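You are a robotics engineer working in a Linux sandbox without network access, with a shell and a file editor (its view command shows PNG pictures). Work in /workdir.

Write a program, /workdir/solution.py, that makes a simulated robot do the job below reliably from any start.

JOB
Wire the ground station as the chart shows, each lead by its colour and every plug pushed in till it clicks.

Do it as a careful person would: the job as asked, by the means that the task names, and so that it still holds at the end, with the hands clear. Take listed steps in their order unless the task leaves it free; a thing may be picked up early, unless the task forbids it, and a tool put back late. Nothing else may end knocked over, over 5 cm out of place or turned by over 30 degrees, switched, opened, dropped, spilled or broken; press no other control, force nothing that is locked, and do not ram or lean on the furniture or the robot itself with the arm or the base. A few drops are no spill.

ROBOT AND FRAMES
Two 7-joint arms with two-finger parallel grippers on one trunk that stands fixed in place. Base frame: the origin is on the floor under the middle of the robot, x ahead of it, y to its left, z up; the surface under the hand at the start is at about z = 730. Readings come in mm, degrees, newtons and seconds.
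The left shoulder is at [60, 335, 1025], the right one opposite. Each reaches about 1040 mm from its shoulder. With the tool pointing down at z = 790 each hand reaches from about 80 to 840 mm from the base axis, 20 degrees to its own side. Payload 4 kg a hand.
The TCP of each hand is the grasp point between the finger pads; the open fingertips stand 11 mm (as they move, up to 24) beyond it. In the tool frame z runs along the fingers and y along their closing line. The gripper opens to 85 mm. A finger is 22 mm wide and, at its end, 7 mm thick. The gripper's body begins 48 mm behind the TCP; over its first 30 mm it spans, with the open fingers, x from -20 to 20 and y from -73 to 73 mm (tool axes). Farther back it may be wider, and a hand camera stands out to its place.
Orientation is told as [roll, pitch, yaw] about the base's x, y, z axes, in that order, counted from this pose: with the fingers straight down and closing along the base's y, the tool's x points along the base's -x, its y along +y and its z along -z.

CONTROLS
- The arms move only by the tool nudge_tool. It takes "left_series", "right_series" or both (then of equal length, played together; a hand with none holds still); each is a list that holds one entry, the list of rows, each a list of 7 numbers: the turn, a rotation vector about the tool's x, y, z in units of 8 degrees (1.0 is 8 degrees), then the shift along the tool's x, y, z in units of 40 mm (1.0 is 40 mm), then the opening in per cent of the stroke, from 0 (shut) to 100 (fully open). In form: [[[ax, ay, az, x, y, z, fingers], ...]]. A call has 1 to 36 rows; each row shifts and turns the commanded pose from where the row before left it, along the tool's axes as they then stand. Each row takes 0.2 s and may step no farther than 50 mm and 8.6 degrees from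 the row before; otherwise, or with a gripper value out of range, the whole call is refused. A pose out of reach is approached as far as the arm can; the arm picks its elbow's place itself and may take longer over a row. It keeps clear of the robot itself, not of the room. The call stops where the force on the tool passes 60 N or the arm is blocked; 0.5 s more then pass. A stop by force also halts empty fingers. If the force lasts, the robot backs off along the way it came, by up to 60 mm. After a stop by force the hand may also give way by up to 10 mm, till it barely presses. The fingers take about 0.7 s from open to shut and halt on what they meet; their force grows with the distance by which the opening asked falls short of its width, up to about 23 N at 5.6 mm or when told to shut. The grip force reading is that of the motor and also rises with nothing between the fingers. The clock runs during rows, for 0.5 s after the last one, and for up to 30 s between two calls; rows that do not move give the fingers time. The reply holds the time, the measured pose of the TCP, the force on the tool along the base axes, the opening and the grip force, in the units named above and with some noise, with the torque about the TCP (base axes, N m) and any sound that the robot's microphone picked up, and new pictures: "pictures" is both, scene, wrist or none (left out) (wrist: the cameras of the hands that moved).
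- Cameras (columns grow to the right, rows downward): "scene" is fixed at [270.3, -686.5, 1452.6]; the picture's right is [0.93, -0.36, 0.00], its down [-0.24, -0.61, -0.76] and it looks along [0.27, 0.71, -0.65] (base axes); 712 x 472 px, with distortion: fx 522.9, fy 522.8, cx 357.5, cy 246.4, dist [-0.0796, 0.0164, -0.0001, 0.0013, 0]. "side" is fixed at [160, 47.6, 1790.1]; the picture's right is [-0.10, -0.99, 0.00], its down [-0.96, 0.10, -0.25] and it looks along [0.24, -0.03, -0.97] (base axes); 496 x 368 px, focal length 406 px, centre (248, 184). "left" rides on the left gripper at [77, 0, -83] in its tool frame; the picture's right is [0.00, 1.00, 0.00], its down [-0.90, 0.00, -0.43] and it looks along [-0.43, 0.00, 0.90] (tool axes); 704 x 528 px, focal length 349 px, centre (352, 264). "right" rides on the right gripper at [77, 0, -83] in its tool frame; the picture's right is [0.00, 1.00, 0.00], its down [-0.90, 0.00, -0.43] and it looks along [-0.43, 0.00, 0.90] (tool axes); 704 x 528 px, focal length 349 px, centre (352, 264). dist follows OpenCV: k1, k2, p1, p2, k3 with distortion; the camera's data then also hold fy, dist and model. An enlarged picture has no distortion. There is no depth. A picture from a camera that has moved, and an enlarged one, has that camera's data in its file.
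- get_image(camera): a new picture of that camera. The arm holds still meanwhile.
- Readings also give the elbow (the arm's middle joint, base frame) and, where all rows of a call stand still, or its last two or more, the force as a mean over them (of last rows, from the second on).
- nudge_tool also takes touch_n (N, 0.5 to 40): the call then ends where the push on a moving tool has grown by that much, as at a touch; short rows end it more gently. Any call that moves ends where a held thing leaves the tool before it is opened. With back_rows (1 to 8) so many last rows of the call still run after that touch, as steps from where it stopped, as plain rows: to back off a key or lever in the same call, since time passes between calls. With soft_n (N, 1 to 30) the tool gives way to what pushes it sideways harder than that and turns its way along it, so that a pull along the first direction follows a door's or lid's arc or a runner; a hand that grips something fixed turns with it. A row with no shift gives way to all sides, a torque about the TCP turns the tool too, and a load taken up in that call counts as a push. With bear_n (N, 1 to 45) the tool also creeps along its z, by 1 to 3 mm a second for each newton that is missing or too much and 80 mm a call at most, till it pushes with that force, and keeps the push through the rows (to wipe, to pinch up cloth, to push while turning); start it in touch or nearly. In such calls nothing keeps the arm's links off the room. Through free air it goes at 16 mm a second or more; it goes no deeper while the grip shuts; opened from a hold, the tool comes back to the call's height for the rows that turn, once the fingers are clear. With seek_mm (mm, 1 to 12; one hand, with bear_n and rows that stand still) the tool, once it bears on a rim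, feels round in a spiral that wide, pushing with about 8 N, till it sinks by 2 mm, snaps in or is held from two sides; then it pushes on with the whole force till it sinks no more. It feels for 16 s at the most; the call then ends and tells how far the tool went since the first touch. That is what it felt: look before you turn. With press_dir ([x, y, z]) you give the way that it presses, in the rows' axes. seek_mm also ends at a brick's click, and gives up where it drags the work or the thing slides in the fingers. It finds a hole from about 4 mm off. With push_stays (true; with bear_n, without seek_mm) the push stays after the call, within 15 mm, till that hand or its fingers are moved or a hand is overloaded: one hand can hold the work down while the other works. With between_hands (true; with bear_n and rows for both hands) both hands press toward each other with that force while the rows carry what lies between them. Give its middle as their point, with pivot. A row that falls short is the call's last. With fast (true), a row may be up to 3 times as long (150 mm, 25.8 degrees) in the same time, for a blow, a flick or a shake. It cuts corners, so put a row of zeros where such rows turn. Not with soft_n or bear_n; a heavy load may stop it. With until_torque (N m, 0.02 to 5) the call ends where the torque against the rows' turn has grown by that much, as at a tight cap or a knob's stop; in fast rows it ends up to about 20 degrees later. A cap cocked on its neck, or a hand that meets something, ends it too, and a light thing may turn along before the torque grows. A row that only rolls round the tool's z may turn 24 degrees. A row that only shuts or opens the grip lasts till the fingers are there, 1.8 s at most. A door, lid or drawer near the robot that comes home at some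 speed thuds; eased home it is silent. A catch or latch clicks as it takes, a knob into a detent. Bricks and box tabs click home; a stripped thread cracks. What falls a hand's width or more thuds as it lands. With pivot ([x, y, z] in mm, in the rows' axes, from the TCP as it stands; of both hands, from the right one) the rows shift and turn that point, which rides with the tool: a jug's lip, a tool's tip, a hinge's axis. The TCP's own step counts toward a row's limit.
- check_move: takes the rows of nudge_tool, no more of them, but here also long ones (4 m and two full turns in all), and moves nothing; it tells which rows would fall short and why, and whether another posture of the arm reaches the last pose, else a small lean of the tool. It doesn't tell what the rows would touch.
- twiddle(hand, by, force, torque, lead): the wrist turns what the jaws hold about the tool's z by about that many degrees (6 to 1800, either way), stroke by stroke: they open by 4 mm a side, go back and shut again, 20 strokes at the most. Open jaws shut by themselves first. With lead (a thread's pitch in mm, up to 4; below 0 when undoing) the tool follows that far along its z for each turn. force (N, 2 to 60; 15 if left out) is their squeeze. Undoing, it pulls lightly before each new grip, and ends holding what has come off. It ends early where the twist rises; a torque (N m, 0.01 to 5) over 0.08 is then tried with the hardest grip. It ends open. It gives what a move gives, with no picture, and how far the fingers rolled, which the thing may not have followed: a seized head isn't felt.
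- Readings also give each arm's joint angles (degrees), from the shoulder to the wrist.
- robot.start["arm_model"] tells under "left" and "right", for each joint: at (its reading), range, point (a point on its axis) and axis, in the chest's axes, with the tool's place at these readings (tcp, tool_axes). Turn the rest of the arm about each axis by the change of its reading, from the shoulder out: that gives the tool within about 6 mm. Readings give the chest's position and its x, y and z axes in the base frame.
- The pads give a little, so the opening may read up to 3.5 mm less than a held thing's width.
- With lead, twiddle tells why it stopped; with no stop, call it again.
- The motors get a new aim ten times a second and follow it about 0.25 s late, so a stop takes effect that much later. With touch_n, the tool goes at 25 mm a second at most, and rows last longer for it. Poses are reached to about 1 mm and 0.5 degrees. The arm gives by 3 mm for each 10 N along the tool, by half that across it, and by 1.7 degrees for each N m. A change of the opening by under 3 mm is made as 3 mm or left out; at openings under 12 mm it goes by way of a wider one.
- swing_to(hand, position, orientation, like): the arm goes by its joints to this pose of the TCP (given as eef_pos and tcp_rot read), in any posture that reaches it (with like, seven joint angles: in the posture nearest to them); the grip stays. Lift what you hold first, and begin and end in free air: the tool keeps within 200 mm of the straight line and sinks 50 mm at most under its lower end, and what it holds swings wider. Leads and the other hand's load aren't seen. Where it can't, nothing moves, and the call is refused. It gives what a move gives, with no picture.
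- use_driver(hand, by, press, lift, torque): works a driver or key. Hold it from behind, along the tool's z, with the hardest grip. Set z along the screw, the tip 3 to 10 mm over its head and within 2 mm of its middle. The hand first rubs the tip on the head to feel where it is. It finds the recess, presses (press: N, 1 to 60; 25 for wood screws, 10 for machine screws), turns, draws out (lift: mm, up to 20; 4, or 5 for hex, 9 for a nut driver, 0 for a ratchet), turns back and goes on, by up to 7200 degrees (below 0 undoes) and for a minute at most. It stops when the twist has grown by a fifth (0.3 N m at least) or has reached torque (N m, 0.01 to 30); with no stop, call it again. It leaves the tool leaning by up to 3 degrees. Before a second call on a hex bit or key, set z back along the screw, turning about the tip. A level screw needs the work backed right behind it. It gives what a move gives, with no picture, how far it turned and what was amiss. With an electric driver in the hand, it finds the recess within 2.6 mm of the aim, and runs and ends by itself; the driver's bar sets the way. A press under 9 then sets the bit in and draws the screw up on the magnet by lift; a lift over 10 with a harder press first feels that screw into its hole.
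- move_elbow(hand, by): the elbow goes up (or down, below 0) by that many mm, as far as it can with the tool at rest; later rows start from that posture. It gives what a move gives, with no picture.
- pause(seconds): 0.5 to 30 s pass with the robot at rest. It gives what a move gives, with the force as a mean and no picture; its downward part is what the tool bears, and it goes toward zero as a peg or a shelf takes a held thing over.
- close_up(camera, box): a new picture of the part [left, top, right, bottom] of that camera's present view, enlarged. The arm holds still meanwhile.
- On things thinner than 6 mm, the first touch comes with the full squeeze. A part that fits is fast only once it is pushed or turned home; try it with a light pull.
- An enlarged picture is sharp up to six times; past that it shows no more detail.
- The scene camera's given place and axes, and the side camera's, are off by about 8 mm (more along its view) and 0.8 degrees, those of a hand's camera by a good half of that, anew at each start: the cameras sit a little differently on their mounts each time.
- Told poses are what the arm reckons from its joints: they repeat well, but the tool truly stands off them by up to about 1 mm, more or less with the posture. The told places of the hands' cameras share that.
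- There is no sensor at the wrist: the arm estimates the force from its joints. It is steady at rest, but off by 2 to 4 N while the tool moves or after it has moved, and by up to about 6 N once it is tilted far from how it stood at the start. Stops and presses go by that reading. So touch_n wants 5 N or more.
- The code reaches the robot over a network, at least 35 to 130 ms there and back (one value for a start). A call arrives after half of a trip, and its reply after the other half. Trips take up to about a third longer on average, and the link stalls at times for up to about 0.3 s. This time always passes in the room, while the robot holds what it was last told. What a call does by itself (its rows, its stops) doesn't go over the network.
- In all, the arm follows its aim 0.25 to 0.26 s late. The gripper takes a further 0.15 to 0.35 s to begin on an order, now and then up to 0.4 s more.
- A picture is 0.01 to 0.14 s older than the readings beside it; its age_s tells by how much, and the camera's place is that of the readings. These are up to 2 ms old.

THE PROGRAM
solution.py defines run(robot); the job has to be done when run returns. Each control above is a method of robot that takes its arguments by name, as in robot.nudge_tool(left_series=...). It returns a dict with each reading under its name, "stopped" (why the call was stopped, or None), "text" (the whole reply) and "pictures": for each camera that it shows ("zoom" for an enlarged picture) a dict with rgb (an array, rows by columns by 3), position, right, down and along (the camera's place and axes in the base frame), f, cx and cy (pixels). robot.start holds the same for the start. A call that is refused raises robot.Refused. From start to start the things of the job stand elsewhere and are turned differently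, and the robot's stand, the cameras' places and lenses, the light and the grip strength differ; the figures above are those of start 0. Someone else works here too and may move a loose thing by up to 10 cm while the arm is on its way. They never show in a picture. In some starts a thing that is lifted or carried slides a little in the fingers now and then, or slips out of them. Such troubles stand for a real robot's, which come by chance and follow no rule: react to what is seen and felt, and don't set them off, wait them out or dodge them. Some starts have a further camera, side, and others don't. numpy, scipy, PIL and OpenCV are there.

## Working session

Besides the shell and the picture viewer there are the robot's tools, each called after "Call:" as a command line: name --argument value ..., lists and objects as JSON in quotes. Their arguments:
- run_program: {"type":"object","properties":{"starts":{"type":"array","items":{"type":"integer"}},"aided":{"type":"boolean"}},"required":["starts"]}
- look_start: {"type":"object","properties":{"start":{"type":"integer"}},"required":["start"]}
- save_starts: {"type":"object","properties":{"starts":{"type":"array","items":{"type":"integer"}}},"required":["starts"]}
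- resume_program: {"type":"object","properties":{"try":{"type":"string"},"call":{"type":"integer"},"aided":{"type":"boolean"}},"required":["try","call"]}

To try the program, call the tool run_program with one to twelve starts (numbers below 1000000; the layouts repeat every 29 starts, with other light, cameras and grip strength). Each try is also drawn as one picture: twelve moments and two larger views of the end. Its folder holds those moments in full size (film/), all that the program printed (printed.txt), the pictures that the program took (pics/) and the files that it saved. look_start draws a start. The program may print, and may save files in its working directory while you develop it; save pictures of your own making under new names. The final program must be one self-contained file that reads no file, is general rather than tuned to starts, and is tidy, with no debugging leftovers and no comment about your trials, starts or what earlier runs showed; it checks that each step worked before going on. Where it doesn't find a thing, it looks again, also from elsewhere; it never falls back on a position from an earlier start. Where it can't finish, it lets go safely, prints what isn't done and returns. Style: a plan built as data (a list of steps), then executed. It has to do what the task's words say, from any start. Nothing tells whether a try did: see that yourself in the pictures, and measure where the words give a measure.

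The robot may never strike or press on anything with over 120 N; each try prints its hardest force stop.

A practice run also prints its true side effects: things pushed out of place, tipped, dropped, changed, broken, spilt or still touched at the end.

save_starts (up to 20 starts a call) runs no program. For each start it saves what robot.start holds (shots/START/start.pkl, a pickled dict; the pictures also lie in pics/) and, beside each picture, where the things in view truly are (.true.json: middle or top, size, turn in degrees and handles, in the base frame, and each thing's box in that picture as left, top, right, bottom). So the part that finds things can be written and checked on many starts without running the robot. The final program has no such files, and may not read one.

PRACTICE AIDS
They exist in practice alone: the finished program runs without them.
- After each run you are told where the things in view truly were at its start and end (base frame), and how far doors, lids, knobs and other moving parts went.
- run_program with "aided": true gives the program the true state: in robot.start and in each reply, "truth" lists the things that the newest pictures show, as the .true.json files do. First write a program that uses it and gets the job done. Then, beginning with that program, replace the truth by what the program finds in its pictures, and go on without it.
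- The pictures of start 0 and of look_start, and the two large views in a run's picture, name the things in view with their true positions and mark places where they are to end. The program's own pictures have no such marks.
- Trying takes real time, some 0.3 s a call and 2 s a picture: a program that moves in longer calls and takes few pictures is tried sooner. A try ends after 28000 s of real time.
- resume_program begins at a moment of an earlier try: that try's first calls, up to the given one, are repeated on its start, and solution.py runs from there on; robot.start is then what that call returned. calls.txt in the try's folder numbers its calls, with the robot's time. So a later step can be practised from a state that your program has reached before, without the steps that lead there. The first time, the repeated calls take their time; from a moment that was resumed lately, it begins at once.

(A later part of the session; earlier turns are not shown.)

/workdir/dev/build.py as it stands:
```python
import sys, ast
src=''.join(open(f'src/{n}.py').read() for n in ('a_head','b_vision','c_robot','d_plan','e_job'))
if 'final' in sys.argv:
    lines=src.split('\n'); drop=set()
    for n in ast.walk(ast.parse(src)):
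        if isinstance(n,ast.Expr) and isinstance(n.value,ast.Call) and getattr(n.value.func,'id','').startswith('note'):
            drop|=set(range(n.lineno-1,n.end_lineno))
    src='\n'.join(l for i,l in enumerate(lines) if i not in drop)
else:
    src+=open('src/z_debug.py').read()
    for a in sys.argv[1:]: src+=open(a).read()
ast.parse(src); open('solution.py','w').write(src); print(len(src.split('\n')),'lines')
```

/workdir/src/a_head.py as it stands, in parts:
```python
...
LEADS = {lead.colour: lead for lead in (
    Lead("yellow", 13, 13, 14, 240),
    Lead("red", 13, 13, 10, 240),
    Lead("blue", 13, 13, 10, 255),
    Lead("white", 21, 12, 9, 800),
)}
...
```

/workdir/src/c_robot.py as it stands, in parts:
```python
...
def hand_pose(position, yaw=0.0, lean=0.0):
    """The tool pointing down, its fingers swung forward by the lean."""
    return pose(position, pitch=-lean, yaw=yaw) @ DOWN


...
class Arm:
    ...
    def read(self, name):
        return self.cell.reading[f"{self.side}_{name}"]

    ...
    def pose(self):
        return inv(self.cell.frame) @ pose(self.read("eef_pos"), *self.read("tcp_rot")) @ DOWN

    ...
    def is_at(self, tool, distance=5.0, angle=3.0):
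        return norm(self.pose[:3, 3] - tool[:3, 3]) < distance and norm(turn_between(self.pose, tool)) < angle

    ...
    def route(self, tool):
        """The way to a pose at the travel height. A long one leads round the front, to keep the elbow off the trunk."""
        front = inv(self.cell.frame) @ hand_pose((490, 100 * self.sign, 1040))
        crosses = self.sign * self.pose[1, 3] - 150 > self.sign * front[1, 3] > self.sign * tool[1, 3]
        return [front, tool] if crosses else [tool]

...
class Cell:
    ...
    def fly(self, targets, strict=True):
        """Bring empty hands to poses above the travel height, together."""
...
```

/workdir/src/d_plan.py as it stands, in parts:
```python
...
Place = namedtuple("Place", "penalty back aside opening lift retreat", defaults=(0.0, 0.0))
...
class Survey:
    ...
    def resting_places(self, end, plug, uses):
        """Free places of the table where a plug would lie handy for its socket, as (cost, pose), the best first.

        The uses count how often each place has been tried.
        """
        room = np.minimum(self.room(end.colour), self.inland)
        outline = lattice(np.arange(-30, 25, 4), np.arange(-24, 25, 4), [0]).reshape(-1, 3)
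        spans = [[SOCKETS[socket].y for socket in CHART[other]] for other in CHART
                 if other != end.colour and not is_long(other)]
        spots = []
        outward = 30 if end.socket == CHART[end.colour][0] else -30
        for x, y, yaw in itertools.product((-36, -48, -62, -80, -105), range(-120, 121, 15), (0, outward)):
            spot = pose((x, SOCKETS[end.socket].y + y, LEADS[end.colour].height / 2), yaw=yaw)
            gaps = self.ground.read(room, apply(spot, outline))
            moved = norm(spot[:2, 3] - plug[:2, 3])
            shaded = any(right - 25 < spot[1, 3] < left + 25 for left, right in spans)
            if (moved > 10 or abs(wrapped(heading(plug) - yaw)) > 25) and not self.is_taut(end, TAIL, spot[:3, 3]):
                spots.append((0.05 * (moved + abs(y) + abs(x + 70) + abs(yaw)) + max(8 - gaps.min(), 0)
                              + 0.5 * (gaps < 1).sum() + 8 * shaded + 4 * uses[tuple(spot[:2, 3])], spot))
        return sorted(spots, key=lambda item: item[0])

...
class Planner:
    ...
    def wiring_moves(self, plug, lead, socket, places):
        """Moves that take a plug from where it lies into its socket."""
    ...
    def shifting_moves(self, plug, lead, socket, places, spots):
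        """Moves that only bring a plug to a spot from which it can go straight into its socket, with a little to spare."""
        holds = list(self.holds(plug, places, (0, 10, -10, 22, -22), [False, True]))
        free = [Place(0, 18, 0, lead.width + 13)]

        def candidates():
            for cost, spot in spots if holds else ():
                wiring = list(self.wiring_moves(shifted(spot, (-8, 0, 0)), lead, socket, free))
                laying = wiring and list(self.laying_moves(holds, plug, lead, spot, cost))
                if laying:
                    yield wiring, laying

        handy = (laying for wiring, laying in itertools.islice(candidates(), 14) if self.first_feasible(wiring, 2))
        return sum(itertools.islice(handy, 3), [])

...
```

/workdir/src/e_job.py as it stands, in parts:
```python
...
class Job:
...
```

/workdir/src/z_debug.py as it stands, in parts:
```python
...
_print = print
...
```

```bash
cd /workdir && grep -n "inspect white\|hover white\|check \|move " runs/018_start3/log.txt | sed -n 14,90p | cut -c1-260
```

```text
100:[165   293] check left left hand would fall short: row 4, 5, 6, 7, 8 (row 4: the arm would meet the other arm; short by 69.0 mm and 5.0 degrees; another posture of the arm reaches the last pose)
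101:[166   293] check left left hand would fall short: row 4, 5, 6, 7, 8, 9 (row 4: the arm would meet the other arm; short by 109.0 mm and 8.0 degrees; another posture of the arm reaches the last pose)
102:[167   293] check left left hand would fall short: row 5, 6, 7, 8, 9 (row 5: the arm would meet the other arm; short by 78.0 mm and 0.0 degrees; another posture of the arm reaches the last pose)
103:[168   293] check left left hand would fall short: row 5, 6, 7, 8 (row 5: the arm would meet the other arm; short by 72.0 mm and 0.0 degrees; another posture of the arm reaches the last pose)
104:[169   293] check left left hand would fall short: row 4, 5, 6, 7, 8 (row 4: the arm would meet the other arm; short by 106.0 mm and 8.0 degrees; another posture of the arm reaches the last pose)
105:[170   293] check left left hand would fall short: row 5, 6, 7, 8, 9 (row 5: the arm would meet the other arm; short by 78.0 mm and 0.0 degrees; another posture of the arm reaches the last pose)
106:[171   293] check left left hand would fall short: row 4, 5, 6, 7, 8 (row 4: the arm would meet the other arm; short by 90.0 mm and 6.0 degrees; another posture of the arm reaches the last pose)
107:[172   293] check left left hand would fall short: row 4, 5 (row 4: the arm would meet the other arm; short by 39.0 mm and 3.0 degrees; another posture of the arm reaches the last pose)
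108:[173   293] check left left hand would fall short: row 5, 6, 7, 8, 9 (row 5: the arm would meet the other arm; short by 85.0 mm and 0.0 degrees; another posture of the arm reaches the last pose)
109:[174   293] check left left hand would fall short: row 4, 5, 6, 7, 8 (row 4: the arm would meet the other arm; short by 100.0 mm and 8.0 degrees; another posture of the arm reaches the last pose)
110:[175   293] check left left hand would fall short: row 5, 6, 7, 8, 9, 10, 11, 12, 13 (row 5: the arm would meet the other arm; short by 97.0 mm and 0.0 degrees; another posture of the arm reaches the last pose)
111:[176   293] check left left hand would fall short: row 4, 5, 6, 7, 8, 9 (row 4: the arm would meet the other arm; short by 125.0 mm and 9.0 degrees; another posture of the arm reaches the last pose)
112:[177   293] check left every row is in reach
113:[177   293] move left lean -40.00 yaw -30.00 cost 24.57 open 34 None
114:[178   293] check left left hand would fall short: row 5, 6, 7, 8 (row 5: the arm would meet the other arm; short by 67.0 mm and 0.0 degrees; another posture of the arm reaches the last pose)
115:[179   293] check left left hand would fall short: row 4, 5, 6, 7, 8, 9, 10, 11, 12, 13 (row 4: the arm would meet the other arm; short by 85.0 mm and 6.0 degrees; another posture of the arm reaches the last pose)
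116:[180   293] check left every row is in reach
117:[180   293] move left lean -40.00 yaw -30.00 cost 24.76 open 34 None
118:[181   293] check left every row is in reach
119:[181   293] move left lean -40.00 yaw -30.00 cost 24.57 open 34 None
120:[182   293] check right every row is in reach
121:[182   293] move right lean 0.00 yaw -2.00 cost 1.50 open 34 [ -80. -610.    6.]
122:[185   303] hover white [ -89.9 -621.4    6.8] [ 0.9  1.  -1.9] score 0.00 share 1.00 err [-1.3 -1.3  1.3] 0 tilt 90
125:[198   329] inspect white [ -78.3 -611.     7.1] [ 0.   0.5 -1.9] score 1.00 share 1.00 err [-0.7 -0.9  1.5] 0 tilt 90
127:[200   334] check left left hand would fall short: row 5 (row 5: the arm would meet the other arm; short by 19.0 mm and 0.0 degrees; another posture of the arm reaches the last pose)
128:[201   334] check left left hand would fall short: row 4, 5, 6, 7, 8 (row 4: the arm would meet the other arm; short by 61.0 mm and 4.0 degrees; another posture of the arm reaches the last pose)
129:[202   334] check left left hand would fall short: row 4, 5, 6, 7, 8 (row 4: the arm would meet the other arm; short by 99.0 mm and 8.0 degrees; another posture of the arm reaches the last pose)
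130:[203   334] check left left hand would fall short: row 4, 5, 6, 7, 8 (row 4: the arm would meet the other arm; short by 96.0 mm and 7.0 degrees; another posture of the arm reaches the last pose)
131:[204   334] check left left hand would fall short: row 4, 5, 6, 7, 8 (row 4: the arm would meet the other arm; short by 45.0 mm and 3.0 degrees; another posture of the arm reaches the last pose)
132:[205   334] check left left hand would fall short: row 5, 6, 7, 8, 9 (row 5: the arm would meet the other arm; short by 90.0 mm and 0.0 degrees; another posture of the arm reaches the last pose)
133:[206   334] check left left hand would fall short: row 4, 5, 6, 7, 8, 9 (row 4: the arm would meet the other arm; short by 102.0 mm and 8.0 degrees; another posture of the arm reaches the last pose)
134:[207   334] check left left hand would fall short: row 5, 6, 7, 8 (row 5: the arm would meet the other arm; short by 73.0 mm and 0.0 degrees; another posture of the arm reaches the last pose)
135:[208   334] check left left hand would fall short: row 4, 5, 6, 7, 8, 9, 10, 11 (row 4: the arm would meet the other arm; short by 90.0 mm and 6.0 degrees; another posture of the arm reaches the last pose)
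136:[209   334] check left every row is in reach
137:[209   334] move left lean -40.00 yaw -30.00 cost 24.57 open 34 None
138:[210   334] check left left hand would fall short: row 5, 6, 7, 8, 9, 10, 11, 12, 13 (row 5: the arm would meet the other arm; short by 101.0 mm and 0.0 degrees; another posture of the arm reaches the last pose)
139:[211   334] check left left hand would fall short: row 4, 5, 6, 7, 8, 9, 10, 11, 12, 13 (row 4: the arm would meet the other arm; short by 128.0 mm and 9.0 degrees; another posture of the arm reaches the last pose)
140:[212   334] check left every row is in reach
141:[212   334] move left lean -40.00 yaw -30.00 cost 24.76 open 34 None
142:[213   334] check left left hand would fall short: row 5, 6, 7, 8, 9 (row 5: the arm would meet the other arm; short by 91.0 mm and 0.0 degrees; another posture of the arm reaches the last pose)
143:[214   334] check left left hand would fall short: row 4, 5, 6, 7, 8, 9, 10, 11 (row 4: the arm would meet the other arm; short by 95.0 mm and 8.0 degrees; another posture of the arm reaches the last pose)
144:[215   334] check left every row is in reach
145:[215   334] move left lean -40.00 yaw -30.00 cost 24.39 open 34 None
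146:[216   334] check right every row is in reach
147:[216   334] move right lean 0.00 yaw -1.94 cost 2.21 open 34 [ -80. -625.    6.]
148:[219   345] hover white [ -78.8 -611.3    6.7] [-0.4  0.6 -1.8] score 0.00 share 1.00 err [-1.2 -1.2  1.2] 0 tilt 90
153:[234   379] check left every row is in reach
154:[234   379] move left lean -25.00 yaw 9.85 cost 4.25 open 26 None
170:[262   436] check left every row is in reach
171:[262   436] move left lean -30.00 yaw -55.18 cost 14.77 open 26 None
185:[286   484] inspect white [ -77.3 -626.3    7.1] [ 0.1  0.5 -3.2] score 0.99 share 0.98 err [-0.6 -1.2  1.5] -0 tilt 90
187:[288   489] check left left hand would fall short: row 4, 5, 6, 7, 8 (row 4: the arm would meet the other arm; short by 67.0 mm and 4.0 degrees; another posture of the arm reaches the last pose)
188:[289   489] check left left hand would fall short: row 4, 5, 6, 7, 8 (row 4: the arm would meet the other arm; short by 106.0 mm and 8.0 degrees; another posture of the arm reaches the last pose)
189:[290   489] check left left hand would fall short: row 5, 6, 7, 8 (row 5: the arm would meet the other arm; short by 78.0 mm and 0.0 degrees; another posture of the arm reaches the last pose)
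190:[291   489] check left left hand would fall short: row 4, 5, 6, 7, 8 (row 4: the arm would meet the other arm; short by 99.0 mm and 8.0 degrees; another posture of the arm reaches the last pose)
191:[292   489] check left left hand would fall short: row 4, 5, 6, 7, 8 (row 4: the arm would meet the other arm; short by 52.0 mm and 4.0 degrees; another posture of the arm reaches the last pose)
192:[293   489] check left left hand would fall short: row 5, 6, 7, 8, 9, 10, 11, 12 (row 5: the arm would meet the other arm; short by 94.0 mm and 0.0 degrees; another posture of the arm reaches the last pose)
193:[294   489] check left left hand would fall short: row 4, 5, 6, 7, 8, 9, 10, 11 (row 4: the arm would meet the other arm; short by 105.0 mm and 8.0 degrees; another posture of the arm reaches the last pose)
194:[295   489] check left left hand would fall short: row 5, 6, 7, 8 (row 5: the arm would meet the other arm; short by 78.0 mm and 0.0 degrees; another posture of the arm reaches the last pose)
195:[296   489] check left left hand would fall short: row 4, 5, 6, 7, 8 (row 4: the arm would meet the other arm; short by 92.0 mm and 7.0 degrees; another posture of the arm reaches the last pose)
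196:[297   489] check left every row is in reach
197:[297   489] move left lean -40.00 yaw -30.00 cost 24.57 open 34 None
198:[298   489] check left left hand would fall short: row 5, 6, 7, 8, 9, 10, 11, 12, 13 (row 5: the arm would meet the other arm; short by 106.0 mm and 0.0 degrees; another posture of the arm reaches the last pose)
199:[299   489] check left left hand would fall short: row 4, 5, 6, 7, 8, 9, 10, 11, 12, 13 (row 4: the arm would meet the other arm; short by 129.0 mm and 9.0 degrees; another posture of the arm reaches the last pose)
200:[300   489] check left every row is in reach
201:[300   489] move left lean -40.00 yaw -30.00 cost 24.76 open 34 None
202:[301   489] check left every row is in reach
203:[301   489] move left lean -40.00 yaw -30.00 cost 24.95 open 34 None
204:[303   497] check right every row is in reach
205:[303   497] move right lean 0.00 yaw -3.16 cost 2.95 open 34 [ -80. -640.    6.]
206:[306   501] hover white [ -77.6 -626.4    6.9] [-0.2  1.1 -3.3] score 0.00 share 1.00 err [-0.9 -1.3  1.4] -0 tilt 90
209:[319   528] inspect white [ -79.7 -641.3    6.8] [  0.1   0.5 -16.2] score 0.98 share 0.87 err [-0.1 -1.1  1.2] -0 tilt 90
211:[321   533] check left every row is in reach
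212:[321   533] move left lean -35.00 yaw -16.19 cost 23.21 open 34 None
213:[325   543] hover white [ -79.8 -641.8    6.4] [ -0.3  -1.8 -16.1] score 0.00 share 0.91 err [-0.2 -1.6  0.9] -0 tilt 90
242:[357   595] check left every row is in reach
243:[357   595] move left lean -25.00 yaw 0.00 cost -0.48 open 26 None
```

```bash
cd /workdir && cat > dev/x_park.py <<'EOF'

def run(robot):
    job = Job(robot); cell = job.cell
    cell.frame = pose((474.6, 249.1, 730.4))
    L, R = cell.arms
    lead = LEADS['white']
    free = [Place(0, 18, 0, lead.width + 13)]
    cell.fly({L: L.parking, R: R.parking})
    for pk in [((400,-580,1060),0),((300,-700,1060),0),((150,-800,1060),-40),((0,-850,1100),-70),((-100,-800,1100),-90),((300,-800,1200),-30),((450,-750,1060),0)]:
        tool = inv(cell.frame) @ hand_pose(pk[0], yaw=pk[1])
        cell.fly({R: tool}, strict=False)
        _print('park', pk, R.is_at(tool), np.round(R.read('joint angles')), R.read('elbow'))
        for x, y, yaw in ((-80,-610,-2),(-60,-610,0),(-60,-580,0)):
            plug = pose((x, y, 6), yaw=yaw)
            moves = sorted(job.planner.wiring_moves(plug, lead, 'monitor VIDEO', free), key=lambda m: m.cost)
            out = []
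            for m in moves:
                rows = m.arm.rows(m.arm.route(m.way[0]) + m.way[1:], 400, 90)
                t = robot.check_move(**{m.arm.side + "_series": [rows]})['text']
                out.append(f"{m.arm.side[0]}{np.degrees(np.arcsin(m.hold.tool[2, 0])):.0f}:" + ('OK' if 'every row' in t else 'arm' if 'other arm' in t else 'x'))
            _print('  ', x, y, yaw, ' '.join(out))
EOF
python3 dev/build.py dev/x_park.py
```

```text
1661 lines
```

Call:
run_program --starts '[3]' --aided true

```text
start 3: the program ran to its end; ended at 27 s after 84 calls; force stops 0; side effects: none; picture: runs/019_start3/film.png
truly, at the start (base frame, mm): yellow lead middle [343.0, 146.0, 733.0]; yellow plug middle [435.0, 139.0, 736.0], turned -125.0 degrees; yellow plug middle [380.0, 61.0, 736.0], turned -125.0 degrees; red lead middle [320.0, -106.0, 733.0]; red plug middle [365.0, -28.0, 736.0], turned -62.0 degrees; red plug middle [410.0, -111.0, 736.0], turned -62.0 degrees; blue lead middle [241.0, -247.0, 734.0]; blue plug middle [309.0, -182.0, 737.0], turned -79.0 degrees; blue plug middle [327.0, -284.0, 736.0], turned -80.0 degrees; white lead middle [271.0, -55.0, 733.0]; white plug middle [414.0, 258.0, 736.0], turned -93.0 degrees; white plug middle [386.0, -371.0, 736.0], turned -92.0 degrees
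truly, at the end (base frame, mm): yellow lead middle [343.0, 146.0, 733.0]; yellow plug middle [435.0, 139.0, 736.0], turned -125.0 degrees; yellow plug middle [380.0, 61.0, 736.0], turned -125.0 degrees; red lead middle [320.0, -106.0, 733.0]; red plug middle [365.0, -28.0, 736.0], turned -62.0 degrees; red plug middle [410.0, -111.0, 736.0], turned -62.0 degrees; blue lead middle [241.0, -247.0, 734.0]; blue plug middle [309.0, -182.0, 737.0], turned -79.0 degrees; blue plug middle [327.0, -284.0, 736.0], turned -80.0 degrees; white lead middle [271.0, -55.0, 733.0]; white plug middle [414.0, 258.0, 736.0], turned -93.0 degrees; white plug middle [386.0, -371.0, 736.0], turned -92.0 degrees
park ((400, -580, 1060), 0) True [-82.  43. -91.  84.  43.  95. 175.] [89.1, -610.9, 1336.9]
   -80 -610 -2 l-40:arm l-40:arm l-35:arm l-35:arm
   -60 -610 0 l-40:arm l-35:arm l-40:arm
   -60 -580 0 l-40:arm l-40:arm l-35:OK l-35:arm
park ((300, -700, 1060), 0) False [ -91.   63. -117.   82.   64.  118.  176.] [41.0, -704.0, 1218.1]
   -80 -610 -2 l-40:arm l-40:arm l-35:arm l-35:arm
   -60 -610 0 l-40:arm l-35:arm l-40:arm
   -60 -580 0 l-40:arm l-40:arm l-35:OK l-35:arm
park ((150, -800, 1060), -40) True [-115.   58. -105.   73.   62.  111.  172.] [-100.0, -647.0, 1251.2]
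   -80 -610 -2 l-40:arm l-40:arm l-35:arm l-35:arm
   -60 -610 0 l-40:arm l-35:arm l-40:arm
   -60 -580 0 l-40:arm l-40:arm l-35:OK l-35:arm
park ((0, -850, 1100), -70) True [-124.   53.  -94.   55.   60.  113.  172.] [-137.0, -598.0, 1283.1]
   -80 -610 -2 l-40:arm l-40:arm l-35:arm l-35:arm
   -60 -610 0 l-40:arm l-35:arm l-40:arm
   -60 -580 0 l-40:arm l-40:arm l-35:OK l-35:arm
park ((-100, -800, 1100), -90) True [-141.   51.  -95.   62.   56.  111.  161.] [-199.9, -525.0, 1293.0]
   -80 -610 -2 l-40:arm l-40:arm l-35:arm l-35:arm
   -60 -610 0 l-40:arm l-35:arm l-40:arm
   -60 -580 0 l-40:arm l-40:arm l-35:OK l-35:arm
park ((300, -800, 1200), -30) False [-104.   45.  -92.   50.   53.  118.  176.] [-22.0, -611.0, 1326.9]
   -80 -610 -2 l-40:arm l-40:arm l-35:arm l-35:arm
   -60 -610 0 l-40:arm l-35:arm l-40:arm
   -60 -580 0 l-40:arm l-40:arm l-35:OK l-35:arm
park ((450, -750, 1060), 0) False [ -94.   52. -102.   56.   62.  117.  175.] [26.0, -657.8, 1285.9]
   -80 -610 -2 l-40:arm l-40:arm l-35:arm l-35:arm
   -60 -610 0 l-40:arm l-35:arm l-40:arm
   -60 -580 0 l-40:arm l-40:arm l-35:OK l-35:arm
```

```bash
cd /workdir && grep -n "inspect white\|move .* open 34\|WIRED" runs/018_start32/log.txt | cut -c1-200; grep -c . runs/018_start32/log.txt; for s in 26 1; do echo; grep -n "inspect white\|move .* open 34\|WIRED\|PRINT" runs/018_start$s/log.txt | cut -c1-200; done
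```

```text
23:[ 44    72] WIRED recorder AV IN True
41:[ 72   120] WIRED receiver AV OUT False
65:[111   188] WIRED receiver 12 V True
82:[137   234] WIRED battery OUT A True
87:[149   253] inspect white [-60.5   8.2   7.5] [ 0.2  0.5 -2.7] score 0.98 share 0.86 err [ 0.6 -0.   1.8] 0 tilt 90
90:[150   253] move left lean -16.00 yaw -2.65 cost 2.17 open 34 None
99:[163   276] WIRED recorder SCREEN True
104:[175   294] inspect white [ -89.  -621.9    7.9] [ 0.   0.3 -2.2] score 1.00 share 0.98 err [-0.1 -1.2  2.1] -0 tilt 90
119:[189   298] move left lean -35.00 yaw -30.00 cost 24.16 open 34 None
121:[190   298] move left lean -35.00 yaw 0.00 cost 24.09 open 34 None
123:[191   298] move left lean -35.00 yaw -30.00 cost 24.35 open 34 None
125:[192   298] move right lean 0.00 yaw -2.24 cost 1.50 open 34 [ -80. -610.    6.]
129:[208   334] inspect white [ -77.4 -610.8    8. ] [ 0.1  0.4 -0.4] score 1.00 share 1.00 err [ 0.5 -1.1  2.2] -0 tilt 90
139:[217   338] move left lean -35.00 yaw 0.00 cost 24.09 open 34 None
141:[218   338] move left lean -35.00 yaw -30.00 cost 24.16 open 34 None
145:[221   338] move left lean -35.00 yaw -30.00 cost 24.35 open 34 None
147:[222   338] move right lean 0.00 yaw -0.36 cost 2.22 open 34 [ -80. -625.    6.]
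163:[254   413] WIRED battery OUT B True
180:[282   470] WIRED monitor 12 V True
185:[294   491] inspect white [ -77.3 -626.4    7.9] [ 0.2  0.3 -3.9] score 0.99 share 0.98 err [ 0.6 -0.7  2.2] 0 tilt 90
195:[303   496] move left lean -35.00 yaw 0.00 cost 24.09 open 34 None
197:[304   496] move left lean -35.00 yaw -30.00 cost 24.16 open 34 None
201:[307   496] move left lean -35.00 yaw -30.00 cost 24.35 open 34 None
203:[308   496] move right lean -10.00 yaw -3.87 cost 3.65 open 34 [ -62. -595.    6.]
207:[324   531] inspect white [ -61.5 -596.4    8. ] [0.2 0.3 9. ] score 1.00 share 0.99 err [ 0.4 -0.8  2.2] 0 tilt 90
214:[330   537] move left lean -35.00 yaw -30.00 cost 24.16 open 34 None
216:[331   537] move left lean -35.00 yaw 0.00 cost 23.90 open 34 None
220:[334   537] move left lean -35.00 yaw -30.00 cost 23.97 open 34 None
222:[335   537] move right lean -10.00 yaw 9.04 cost 3.33 open 34 [ -62. -610.    6.]
226:[351   570] inspect white [ -60.8 -610.1    7.9] [-0.3  0.5 -1.1] score 1.00 share 0.98 err [ 0.1 -0.3  2.1] 1 tilt 90
232:[356   576] move left lean -35.00 yaw -1.13 cost 26.83 open 34 None
242:[372   606] WIRED monitor VIDEO True
277

22:[ 43    68] WIRED receiver 12 V True
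39:[ 69   113] WIRED battery OUT A True
56:[ 95   162] WIRED battery OUT B True
73:[121   209] WIRED monitor 12 V True
78:[133   227] inspect white [-108.3 -573.1    8. ] [  0.3   0.5 -20.7] score 1.00 share 0.98 err [-1.2  0.4  2.9] 0 tilt 90
81:[135   232] move left lean -30.00 yaw -20.72 cost 13.53 open 34 None
90:[149   262] WIRED monitor VIDEO True
95:[161   280] inspect white [-104.4   79.2    7.2] [  0.2   0.6 132.5] score 0.95 share 0.85 err [-1.   0.2  2. ] 179 tilt 90
98:[162   280] move left lean -16.00 yaw 132.50 cost 6.15 open 34 None
107:[175   308] WIRED recorder SCREEN True
125:[205   361] WIRED receiver AV OUT False
154:[248   433] WIRED recorder AV IN True
188:[267   455] PRINT All leads are wired.

25:[ 45    58] WIRED recorder AV IN True
43:[ 72   103] WIRED receiver AV OUT True
60:[ 99   156] WIRED receiver 12 V True
77:[123   197] WIRED battery OUT A True
82:[135   213] inspect white [-147.6    9.     7.3] [-0.2  0.4 16.4] score 0.97 share 0.87 err [-0.8 -0.3  1.5] 0 tilt 90
85:[137   218] move right lean -25.00 yaw 16.40 cost 6.31 open 34 None
95:[152   248] WIRED recorder SCREEN True
100:[164   269] inspect white [-125.2 -619.2    7.3] [-0.   0.7  4.8] score 0.99 share 0.92 err [-3.  -0.5  1.6] -0 tilt 90
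103:[165   269] move right lean -30.00 yaw -30.00 cost 19.49 open 34 None
105:[166   269] move right lean -30.00 yaw -30.00 cost 13.61 open 34 None
107:[167   269] move right lean -30.00 yaw -30.00 cost 12.80 open 34 None
109:[168   269] move right lean -10.00 yaw 4.85 cost 6.78 open 34 [ -62. -595.    6.]
113:[184   318] inspect white [ -63.8 -595.2    7.4] [ 0.   0.7 -7. ] score 1.00 share 1.00 err [-2.5 -0.5  1.7] -0 tilt 90
116:[185   318] move right lean -30.00 yaw -30.00 cost 13.06 open 34 None
118:[186   318] move right lean -30.00 yaw -30.00 cost 12.15 open 34 None
120:[187   318] move right lean -30.00 yaw -30.00 cost 13.61 open 34 None
122:[188   318] move right lean -10.00 yaw -7.00 cost 4.92 open 34 [ -62. -580.    6.]
139:[221   396] WIRED monitor 12 V True
156:[247   447] WIRED battery OUT B True
161:[259   464] inspect white [ -57.5 -584.7    7.3] [ 0.   0.6 21. ] score 1.00 share 0.99 err [-2.2 -0.3  1.6] -0 tilt 90
164:[260   464] move right lean -28.00 yaw 20.98 cost 19.87 open 34 None
173:[271   486] WIRED monitor VIDEO True
207:[290   510] PRINT All leads are wired.
```

```bash
cd /workdir && cp -r src src_v3 && python3 - <<'EOF'
import re
p='src/d_plan.py'; s=open(p).read()
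s=s.replace('''        The uses count how often each place has been tried.
''','''        The uses count how often each place has been tried. A slanted plug comes last: its cord may turn it back.
''')
s=s.replace('''                spots.append((0.05 * (moved + abs(y) + abs(x + 70) + abs(yaw)) + max(8 - gaps.min(), 0)''','''                spots.append((0.05 * (moved + abs(y) + abs(x + 70)) + 0.2 * abs(yaw) + max(8 - gaps.min(), 0)''')
s=s.replace('itertools.islice(candidates(), 14)','itertools.islice(candidates(), 36)')
s=s.replace('''"""Moves that only bring a plug to a spot from which it can go straight into its socket, with a little to spare."""''','''"""Moves that only bring a plug to a spot from which it can go straight into its socket."""''')
open(p,'w').write(s)
p='src/z_debug.py'; s=open(p).read(); s=s.replace('> 900','> 1200'); open(p,'w').write(s)
EOF
python3 dev/build.py
```

```text
1640 lines
```

Call:
run_program --starts '[61,30,43,29,35,41,53,54,37,40,44,48]' --aided true

```text
start 61: the program ran to its end; ended at 658 s after 398 calls; force stops 0; side effects: none; picture: runs/020_start61/film.png
truly, at the start (base frame, mm): yellow lead middle [343.0, 146.0, 733.0]; yellow plug middle [435.0, 139.0, 736.0], turned -125.0 degrees; yellow plug middle [380.0, 61.0, 736.0], turned -125.0 degrees; red lead middle [320.0, -106.0, 733.0]; red plug middle [365.0, -28.0, 736.0], turned -62.0 degrees; red plug middle [410.0, -111.0, 736.0], turned -62.0 degrees; blue lead middle [241.0, -247.0, 734.0]; blue plug middle [309.0, -182.0, 737.0], turned -79.0 degrees; blue plug middle [327.0, -284.0, 736.0], turned -80.0 degrees; white lead middle [271.0, -55.0, 733.0]; white plug middle [414.0, 258.0, 736.0], turned -93.0 degrees; white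 plug middle [386.0, -371.0, 736.0], turned -92.0 degrees
truly, at the end (base frame, mm): yellow lead middle [385.0, 135.0, 763.0]; yellow plug middle [463.0, 190.0, 770.0], turned -90.0 degrees; yellow plug middle [463.0, 80.0, 770.0], turned -90.0 degrees; red lead middle [386.0, -37.0, 763.0]; red plug middle [461.0, 20.0, 770.0], turned -90.0 degrees; red plug middle [461.0, -95.0, 771.0], turned -90.0 degrees; blue lead middle [388.0, -222.0, 754.0]; blue plug middle [461.0, -155.0, 770.0], turned -90.0 degrees; blue plug middle [461.0, -290.0, 770.0], turned -90.0 degrees; white lead middle [356.0, -62.0, 742.0]; white plug middle [460.0, 250.0, 770.0], turned -90.0 degrees; white plug middle [461.0, -360.0, 770.0], turned -90.0 degrees
All leads are wired.

start 30: the program ran to its end; ended at 540 s after 303 calls; force stops 0; side effects: none; picture: runs/020_start30/film.png
truly, at the start (base frame, mm): yellow lead middle [374.0, 80.0, 733.0]; yellow plug middle [426.0, 156.0, 736.0], turned -65.0 degrees; yellow plug middle [466.0, 70.0, 736.0], turned -65.0 degrees; red lead middle [374.0, -67.0, 733.0]; red plug middle [437.0, -2.0, 736.0], turned -75.0 degrees; red plug middle [461.0, -94.0, 736.0], turned -75.0 degrees; blue lead middle [282.0, -197.0, 733.0]; blue plug middle [334.0, -122.0, 736.0], turned -69.0 degrees; blue plug middle [372.0, -203.0, 736.0], turned -59.0 degrees; white lead middle [265.0, -72.0, 708.0]; white plug middle [377.0, 259.0, 736.0], turned -74.0 degrees; white plug middle [400.0, -369.0, 736.0], turned -85.0 degrees
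truly, at the end (base frame, mm): yellow lead middle [435.0, 135.0, 762.0]; yellow plug middle [513.0, 190.0, 770.0], turned -90.0 degrees; yellow plug middle [513.0, 80.0, 770.0], turned -90.0 degrees; red lead middle [436.0, -37.0, 762.0]; red plug middle [511.0, 20.0, 770.0], turned -90.0 degrees; red plug middle [511.0, -95.0, 770.0], turned -90.0 degrees; blue lead middle [438.0, -223.0, 754.0]; blue plug middle [511.0, -155.0, 770.0], turned -90.0 degrees; blue plug middle [511.0, -290.0, 770.0], turned -90.0 degrees; white lead middle [398.0, -50.0, 741.0]; white plug middle [510.0, 250.0, 769.0], turned -90.0 degrees; white plug middle [510.0, -360.0, 770.0], turned -90.0 degrees
All leads are wired.

start 43: the program ran to its end; ended at 560 s after 300 calls; force stops 0; side effects: none; picture: runs/020_start43/film.png
truly, at the start (base frame, mm): yellow lead middle [349.0, 156.0, 733.0]; yellow plug middle [442.0, 155.0, 736.0], turned -122.0 degrees; yellow plug middle [392.0, 74.0, 736.0], turned -122.0 degrees; red lead middle [341.0, -52.0, 733.0]; red plug middle [409.0, 8.0, 736.0], turned -80.0 degrees; red plug middle [425.0, -86.0, 736.0], turned -80.0 degrees; blue lead middle [303.0, -193.0, 733.0]; blue plug middle [387.0, -149.0, 736.0], turned -96.0 degrees; blue plug middle [376.0, -253.0, 736.0], turned -96.0 degrees; white lead middle [249.0, -28.0, 649.0]; white plug middle [339.0, 279.0, 740.0], turned -62.0 degrees; white plug middle [358.0, -323.0, 740.0], turned -111.0 degrees; wiring chart middle [793.0, -85.0, 863.0], turned -103.0 degrees
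truly, at the end (base frame, mm): yellow lead middle [435.0, 135.0, 763.0]; yellow plug middle [513.0, 190.0, 770.0], turned -90.0 degrees; yellow plug middle [513.0, 80.0, 770.0], turned -90.0 degrees; red lead middle [435.0, -37.0, 764.0]; red plug middle [511.0, 20.0, 770.0], turned -90.0 degrees; red plug middle [511.0, -95.0, 771.0], turned -90.0 degrees; blue lead middle [436.0, -223.0, 762.0]; blue plug middle [511.0, -155.0, 770.0], turned -90.0 degrees; blue plug middle [511.0, -290.0, 770.0], turned -90.0 degrees; white lead middle [357.0, -61.0, 740.0]; white plug middle [510.0, 250.0, 771.0], turned -90.0 degrees; white plug middle [511.0, -360.0, 770.0], turned -90.0 degrees
wire_next_plug: the right hand did not get where it was sent
wire_next_plug: the fingers do not hold the white plug
All leads are wired.

start 29: the program ran to its end; ended at 537 s after 324 calls; force stops 0; side effects: none; picture: runs/020_start29/film.png
truly, at the start (base frame, mm): yellow lead middle [346.0, 42.0, 733.0]; yellow plug middle [437.0, 58.0, 736.0], turned -111.0 degrees; yellow plug middle [403.0, -30.0, 736.0], turned -111.0 degrees; red lead middle [343.0, -30.0, 734.0]; red plug middle [421.0, 17.0, 736.0], turned -90.0 degrees; red plug middle [419.0, -78.0, 736.0], turned -91.0 degrees; blue lead middle [336.0, -245.0, 733.0]; blue plug middle [392.0, -169.0, 736.0], turned -70.0 degrees; blue plug middle [428.0, -268.0, 736.0], turned -70.0 degrees; white lead middle [323.0, 89.0, 733.0]; white plug middle [457.0, 404.0, 736.0], turned -90.0 degrees; white plug middle [454.0, -226.0, 736.0], turned -92.0 degrees
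truly, at the end (base frame, mm): yellow lead middle [436.0, 132.0, 762.0]; yellow plug middle [513.0, 190.0, 770.0], turned -90.0 degrees; yellow plug middle [513.0, 80.0, 770.0], turned -90.0 degrees; red lead middle [436.0, -38.0, 762.0]; red plug middle [511.0, 20.0, 770.0], turned -90.0 degrees; red plug middle [511.0, -95.0, 770.0], turned -90.0 degrees; blue lead middle [436.0, -223.0, 761.0]; blue plug middle [511.0, -155.0, 770.0], turned -90.0 degrees; blue plug middle [511.0, -290.0, 770.0], turned -90.0 degrees; white lead middle [359.0, -44.0, 740.0]; white plug middle [510.0, 250.0, 770.0], turned -90.0 degrees; white plug middle [510.0, -360.0, 770.0], turned -90.0 degrees
All leads are wired.

start 35: the program ran to its end; ended at 452 s after 259 calls; force stops 0; side effects: none; picture: runs/020_start35/film.png
truly, at the start (base frame, mm): yellow lead middle [446.0, 361.0, 733.0]; yellow plug middle [538.0, 366.0, 736.0], turned -118.0 degrees; yellow plug middle [494.0, 282.0, 736.0], turned -118.0 degrees; red lead middle [494.0, 79.0, 733.0]; red plug middle [528.0, 163.0, 736.0], turned -54.0 degrees; red plug middle [585.0, 87.0, 736.0], turned -53.0 degrees; blue lead middle [445.0, -107.0, 733.0]; blue plug middle [487.0, -23.0, 736.0], turned -59.0 degrees; blue plug middle [540.0, -113.0, 736.0], turned -61.0 degrees; white lead middle [356.0, 142.0, 656.0]; white plug middle [457.0, 440.0, 741.0], turned -67.0 degrees; white plug middle [463.0, -167.0, 740.0], turned -118.0 degrees
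truly, at the end (base frame, mm): yellow lead middle [535.0, 285.0, 763.0]; yellow plug middle [613.0, 340.0, 770.0], turned -90.0 degrees; yellow plug middle [613.0, 230.0, 770.0], turned -90.0 degrees; red lead middle [535.0, 113.0, 764.0]; red plug middle [611.0, 170.0, 770.0], turned -90.0 degrees; red plug middle [611.0, 55.0, 770.0], turned -90.0 degrees; blue lead middle [536.0, -72.0, 761.0]; blue plug middle [611.0, -5.0, 770.0], turned -90.0 degrees; blue plug middle [611.0, -140.0, 770.0], turned -90.0 degrees; white lead middle [455.0, 96.0, 740.0]; white plug middle [610.0, 400.0, 771.0], turned -90.0 degrees; white plug middle [610.0, -210.0, 770.0], turned -90.0 degrees
wire_next_plug: the white plug has slipped in the fingers
All leads are wired.

start 41: the program ran to its end; ended at 475 s after 277 calls; force stops 0; side effects: none; picture: runs/020_start41/film.png
truly, at the start (base frame, mm): yellow lead middle [435.0, 124.0, 733.0]; yellow plug middle [483.0, 202.0, 736.0], turned -63.0 degrees; yellow plug middle [527.0, 118.0, 736.0], turned -62.0 degrees; red lead middle [468.0, 18.0, 733.0]; red plug middle [555.0, 41.0, 736.0], turned -107.0 degrees; red plug middle [528.0, -50.0, 736.0], turned -107.0 degrees; blue lead middle [384.0, -179.0, 733.0]; blue plug middle [478.0, -167.0, 736.0], turned -117.0 degrees; blue plug middle [431.0, -261.0, 736.0], turned -117.0 degrees; white lead middle [400.0, 46.0, 730.0]; white plug middle [395.0, 377.0, 736.0], turned -77.0 degrees; white plug middle [534.0, -237.0, 736.0], turned -77.0 degrees; wiring chart middle [888.0, 141.0, 863.0], turned -88.0 degrees
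truly, at the end (base frame, mm): yellow lead middle [535.0, 135.0, 762.0]; yellow plug middle [613.0, 190.0, 770.0], turned -90.0 degrees; yellow plug middle [613.0, 80.0, 770.0], turned -90.0 degrees; red lead middle [536.0, -38.0, 763.0]; red plug middle [611.0, 20.0, 770.0], turned -90.0 degrees; red plug middle [611.0, -95.0, 770.0], turned -90.0 degrees; blue lead middle [536.0, -223.0, 760.0]; blue plug middle [611.0, -155.0, 770.0], turned -90.0 degrees; blue plug middle [611.0, -290.0, 770.0], turned -90.0 degrees; white lead middle [528.0, -47.0, 748.0]; white plug middle [610.0, 250.0, 770.0], turned -91.0 degrees; white plug middle [610.0, -359.0, 770.0], turned -90.0 degrees
All leads are wired.

start 53: the program ran to its end; ended at 500 s after 281 calls; force stops 0; side effects: none; picture: runs/020_start53/film.png
truly, at the start (base frame, mm): yellow lead middle [476.0, 54.0, 733.0]; yellow plug middle [540.0, 121.0, 736.0], turned -74.0 degrees; yellow plug middle [565.0, 30.0, 736.0], turned -74.0 degrees; red lead middle [457.0, 29.0, 734.0]; red plug middle [538.0, 70.0, 736.0], turned -94.0 degrees; red plug middle [528.0, -24.0, 736.0], turned -93.0 degrees; blue lead middle [418.0, -133.0, 733.0]; blue plug middle [507.0, -101.0, 736.0], turned -104.0 degrees; blue plug middle [481.0, -203.0, 736.0], turned -104.0 degrees; white lead middle [364.0, -58.0, 696.0]; white plug middle [514.0, 255.0, 736.0], turned -72.0 degrees; white plug middle [484.0, -370.0, 736.0], turned -100.0 degrees
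truly, at the end (base frame, mm): yellow lead middle [535.0, 85.0, 762.0]; yellow plug middle [613.0, 140.0, 770.0], turned -90.0 degrees; yellow plug middle [613.0, 30.0, 770.0], turned -90.0 degrees; red lead middle [536.0, -87.0, 762.0]; red plug middle [611.0, -30.0, 770.0], turned -90.0 degrees; red plug middle [611.0, -145.0, 770.0], turned -90.0 degrees; blue lead middle [536.0, -272.0, 760.0]; blue plug middle [611.0, -205.0, 769.0], turned -90.0 degrees; blue plug middle [611.0, -340.0, 770.0], turned -90.0 degrees; white lead middle [456.0, -100.0, 739.0]; white plug middle [610.0, 200.0, 770.0], turned -90.0 degrees; white plug middle [611.0, -410.0, 770.0], turned -90.0 degrees
All leads are wired.

start 54: the program ran to its end; ended at 490 s after 287 calls; force stops 0; side effects: none; picture: runs/020_start54/film.png
truly, at the start (base frame, mm): yellow lead middle [435.0, 123.0, 733.0]; yellow plug middle [511.0, 170.0, 736.0], turned -91.0 degrees; yellow plug middle [517.0, 75.0, 736.0], turned -92.0 degrees; red lead middle [454.0, 128.0, 736.0]; red plug middle [554.0, 125.0, 736.0], turned -118.0 degrees; red plug middle [480.0, 45.0, 737.0], turned -125.0 degrees; blue lead middle [433.0, -21.0, 733.0]; blue plug middle [528.0, -19.0, 736.0], turned -123.0 degrees; blue plug middle [471.0, -108.0, 736.0], turned -123.0 degrees; white lead middle [382.0, 77.0, 730.0]; white plug middle [469.0, 407.0, 736.0], turned -82.0 degrees; white plug middle [553.0, -217.0, 736.0], turned -82.0 degrees
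truly, at the end (base frame, mm): yellow lead middle [535.0, 235.0, 763.0]; yellow plug middle [613.0, 290.0, 770.0], turned -90.0 degrees; yellow plug middle [613.0, 180.0, 770.0], turned -90.0 degrees; red lead middle [536.0, 63.0, 762.0]; red plug middle [611.0, 120.0, 770.0], turned -90.0 degrees; red plug middle [611.0, 5.0, 770.0], turned -90.0 degrees; blue lead middle [536.0, -122.0, 762.0]; blue plug middle [611.0, -55.0, 770.0], turned -89.0 degrees; blue plug middle [611.0, -190.0, 770.0], turned -90.0 degrees; white lead middle [458.0, 53.0, 740.0]; white plug middle [610.0, 350.0, 771.0], turned -90.0 degrees; white plug middle [610.0, -259.0, 770.0], turned -91.0 degrees
All leads are wired.

start 37: the program ran to its end; ended at 469 s after 278 calls; force stops 0; side effects: none; picture: runs/020_start37/film.png
truly, at the start (base frame, mm): yellow lead middle [393.0, 247.0, 733.0]; yellow plug middle [478.0, 282.0, 736.0], turned -99.0 degrees; yellow plug middle [464.0, 188.0, 736.0], turned -99.0 degrees; red lead middle [411.0, 48.0, 733.0]; red plug middle [486.0, 108.0, 736.0], turned -79.0 degrees; red plug middle [488.0, 1.0, 737.0], turned -87.0 degrees; blue lead middle [423.0, -39.0, 734.0]; blue plug middle [516.0, -35.0, 736.0], turned -121.0 degrees; blue plug middle [464.0, -124.0, 736.0], turned -122.0 degrees; white lead middle [309.0, 40.0, 690.0]; white plug middle [408.0, 360.0, 737.0], turned -76.0 degrees; white plug middle [471.0, -262.0, 736.0], turned -104.0 degrees; wiring chart middle [794.0, 214.0, 863.0], turned -92.0 degrees
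truly, at the end (base frame, mm): yellow lead middle [485.0, 235.0, 763.0]; yellow plug middle [563.0, 290.0, 770.0], turned -90.0 degrees; yellow plug middle [563.0, 180.0, 770.0], turned -90.0 degrees; red lead middle [488.0, 67.0, 756.0]; red plug middle [561.0, 120.0, 770.0], turned -90.0 degrees; red plug middle [561.0, 5.0, 770.0], turned -90.0 degrees; blue lead middle [486.0, -122.0, 759.0]; blue plug middle [560.0, -55.0, 769.0], turned -90.0 degrees; blue plug middle [561.0, -190.0, 770.0], turned -90.0 degrees; white lead middle [406.0, 40.0, 740.0]; white plug middle [560.0, 350.0, 771.0], turned -90.0 degrees; white plug middle [561.0, -260.0, 770.0], turned -90.0 degrees
All leads are wired.

start 40: the program ran to its end; ended at 427 s after 251 calls; force stops 0; side effects: none; picture: runs/020_start40/film.png
truly, at the start (base frame, mm): yellow lead middle [361.0, 154.0, 733.0]; yellow plug middle [441.0, 202.0, 736.0], turned -90.0 degrees; yellow plug middle [440.0, 106.0, 736.0], turned -90.0 degrees; red lead middle [435.0, -59.0, 733.0]; red plug middle [503.0, 2.0, 736.0], turned -80.0 degrees; red plug middle [519.0, -92.0, 736.0], turned -80.0 degrees; blue lead middle [339.0, -107.0, 733.0]; blue plug middle [422.0, -61.0, 736.0], turned -94.0 degrees; blue plug middle [414.0, -160.0, 736.0], turned -90.0 degrees; white lead middle [318.0, 44.0, 707.0]; white plug middle [477.0, 354.0, 736.0], turned -83.0 degrees; white plug middle [433.0, -273.0, 736.0], turned -98.0 degrees; wiring chart middle [879.0, 167.0, 863.0], turned -85.0 degrees
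truly, at the end (base frame, mm): yellow lead middle [485.0, 185.0, 762.0]; yellow plug middle [563.0, 240.0, 770.0], turned -90.0 degrees; yellow plug middle [563.0, 130.0, 770.0], turned -90.0 degrees; red lead middle [486.0, 12.0, 763.0]; red plug middle [561.0, 70.0, 770.0], turned -90.0 degrees; red plug middle [561.0, -45.0, 770.0], turned -90.0 degrees; blue lead middle [486.0, -173.0, 762.0]; blue plug middle [561.0, -105.0, 770.0], turned -90.0 degrees; blue plug middle [561.0, -240.0, 770.0], turned -89.0 degrees; white lead middle [408.0, 1.0, 740.0]; white plug middle [560.0, 300.0, 770.0], turned -90.0 degrees; white plug middle [560.0, -310.0, 770.0], turned -89.0 degrees
All leads are wired.

start 44: the program ran to its end; ended at 455 s after 268 calls; force stops 0; side effects: none; picture: runs/020_start44/film.png
truly, at the start (base frame, mm): yellow lead middle [435.0, 193.0, 733.0]; yellow plug middle [502.0, 257.0, 736.0], turned -77.0 degrees; yellow plug middle [523.0, 165.0, 736.0], turned -77.0 degrees; red lead middle [497.0, 57.0, 733.0]; red plug middle [577.0, 98.0, 736.0], turned -95.0 degrees; red plug middle [570.0, 4.0, 736.0], turned -94.0 degrees; blue lead middle [465.0, 31.0, 734.0]; blue plug middle [557.0, 50.0, 736.0], turned -112.0 degrees; blue plug middle [518.0, -46.0, 736.0], turned -113.0 degrees; white lead middle [401.0, 15.0, 732.0]; white plug middle [524.0, 333.0, 736.0], turned -89.0 degrees; white plug middle [539.0, -297.0, 736.0], turned -89.0 degrees
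truly, at the end (base frame, mm): yellow lead middle [535.0, 235.0, 763.0]; yellow plug middle [613.0, 290.0, 770.0], turned -90.0 degrees; yellow plug middle [613.0, 180.0, 770.0], turned -90.0 degrees; red lead middle [536.0, 62.0, 762.0]; red plug middle [611.0, 120.0, 770.0], turned -90.0 degrees; red plug middle [611.0, 5.0, 770.0], turned -90.0 degrees; blue lead middle [536.0, -123.0, 761.0]; blue plug middle [611.0, -55.0, 770.0], turned -90.0 degrees; blue plug middle [611.0, -190.0, 770.0], turned -90.0 degrees; white lead middle [460.0, 34.0, 740.0]; white plug middle [610.0, 350.0, 770.0], turned -90.0 degrees; white plug middle [610.0, -260.0, 770.0], turned -90.0 degrees
the left arm could not swing: it found no way there; nothing moved
All leads are wired.

start 48: the program ran to its end; ended at 724 s after 424 calls; force stops 0; side effects: none; picture: runs/020_start48/film.png
truly, at the start (base frame, mm): yellow lead middle [408.0, 79.0, 733.0]; yellow plug middle [470.0, 147.0, 736.0], turned -73.0 degrees; yellow plug middle [498.0, 56.0, 737.0], turned -73.0 degrees; red lead middle [497.0, 75.0, 733.0]; red plug middle [578.0, 115.0, 736.0], turned -95.0 degrees; red plug middle [570.0, 20.0, 736.0], turned -95.0 degrees; blue lead middle [405.0, -170.0, 733.0]; blue plug middle [499.0, -162.0, 736.0], turned -118.0 degrees; blue plug middle [449.0, -254.0, 736.0], turned -118.0 degrees; white lead middle [512.0, 67.0, 734.0]; white plug middle [646.0, 382.0, 736.0], turned -96.0 degrees; white plug middle [576.0, -244.0, 736.0], turned -96.0 degrees
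truly, at the end (base frame, mm): yellow lead middle [535.0, 136.0, 762.0]; yellow plug middle [613.0, 190.0, 770.0], turned -90.0 degrees; yellow plug middle [613.0, 80.0, 770.0], turned -90.0 degrees; red lead middle [536.0, -39.0, 762.0]; red plug middle [611.0, 20.0, 770.0], turned -90.0 degrees; red plug middle [611.0, -95.0, 770.0], turned -90.0 degrees; blue lead middle [536.0, -223.0, 757.0]; blue plug middle [611.0, -155.0, 770.0], turned -90.0 degrees; blue plug middle [611.0, -290.0, 770.0], turned -90.0 degrees; white lead middle [505.0, -45.0, 744.0]; white plug middle [610.0, 250.0, 770.0], turned -90.0 degrees; white plug middle [611.0, -360.0, 770.0], turned -90.0 degrees
All leads are wired.
```

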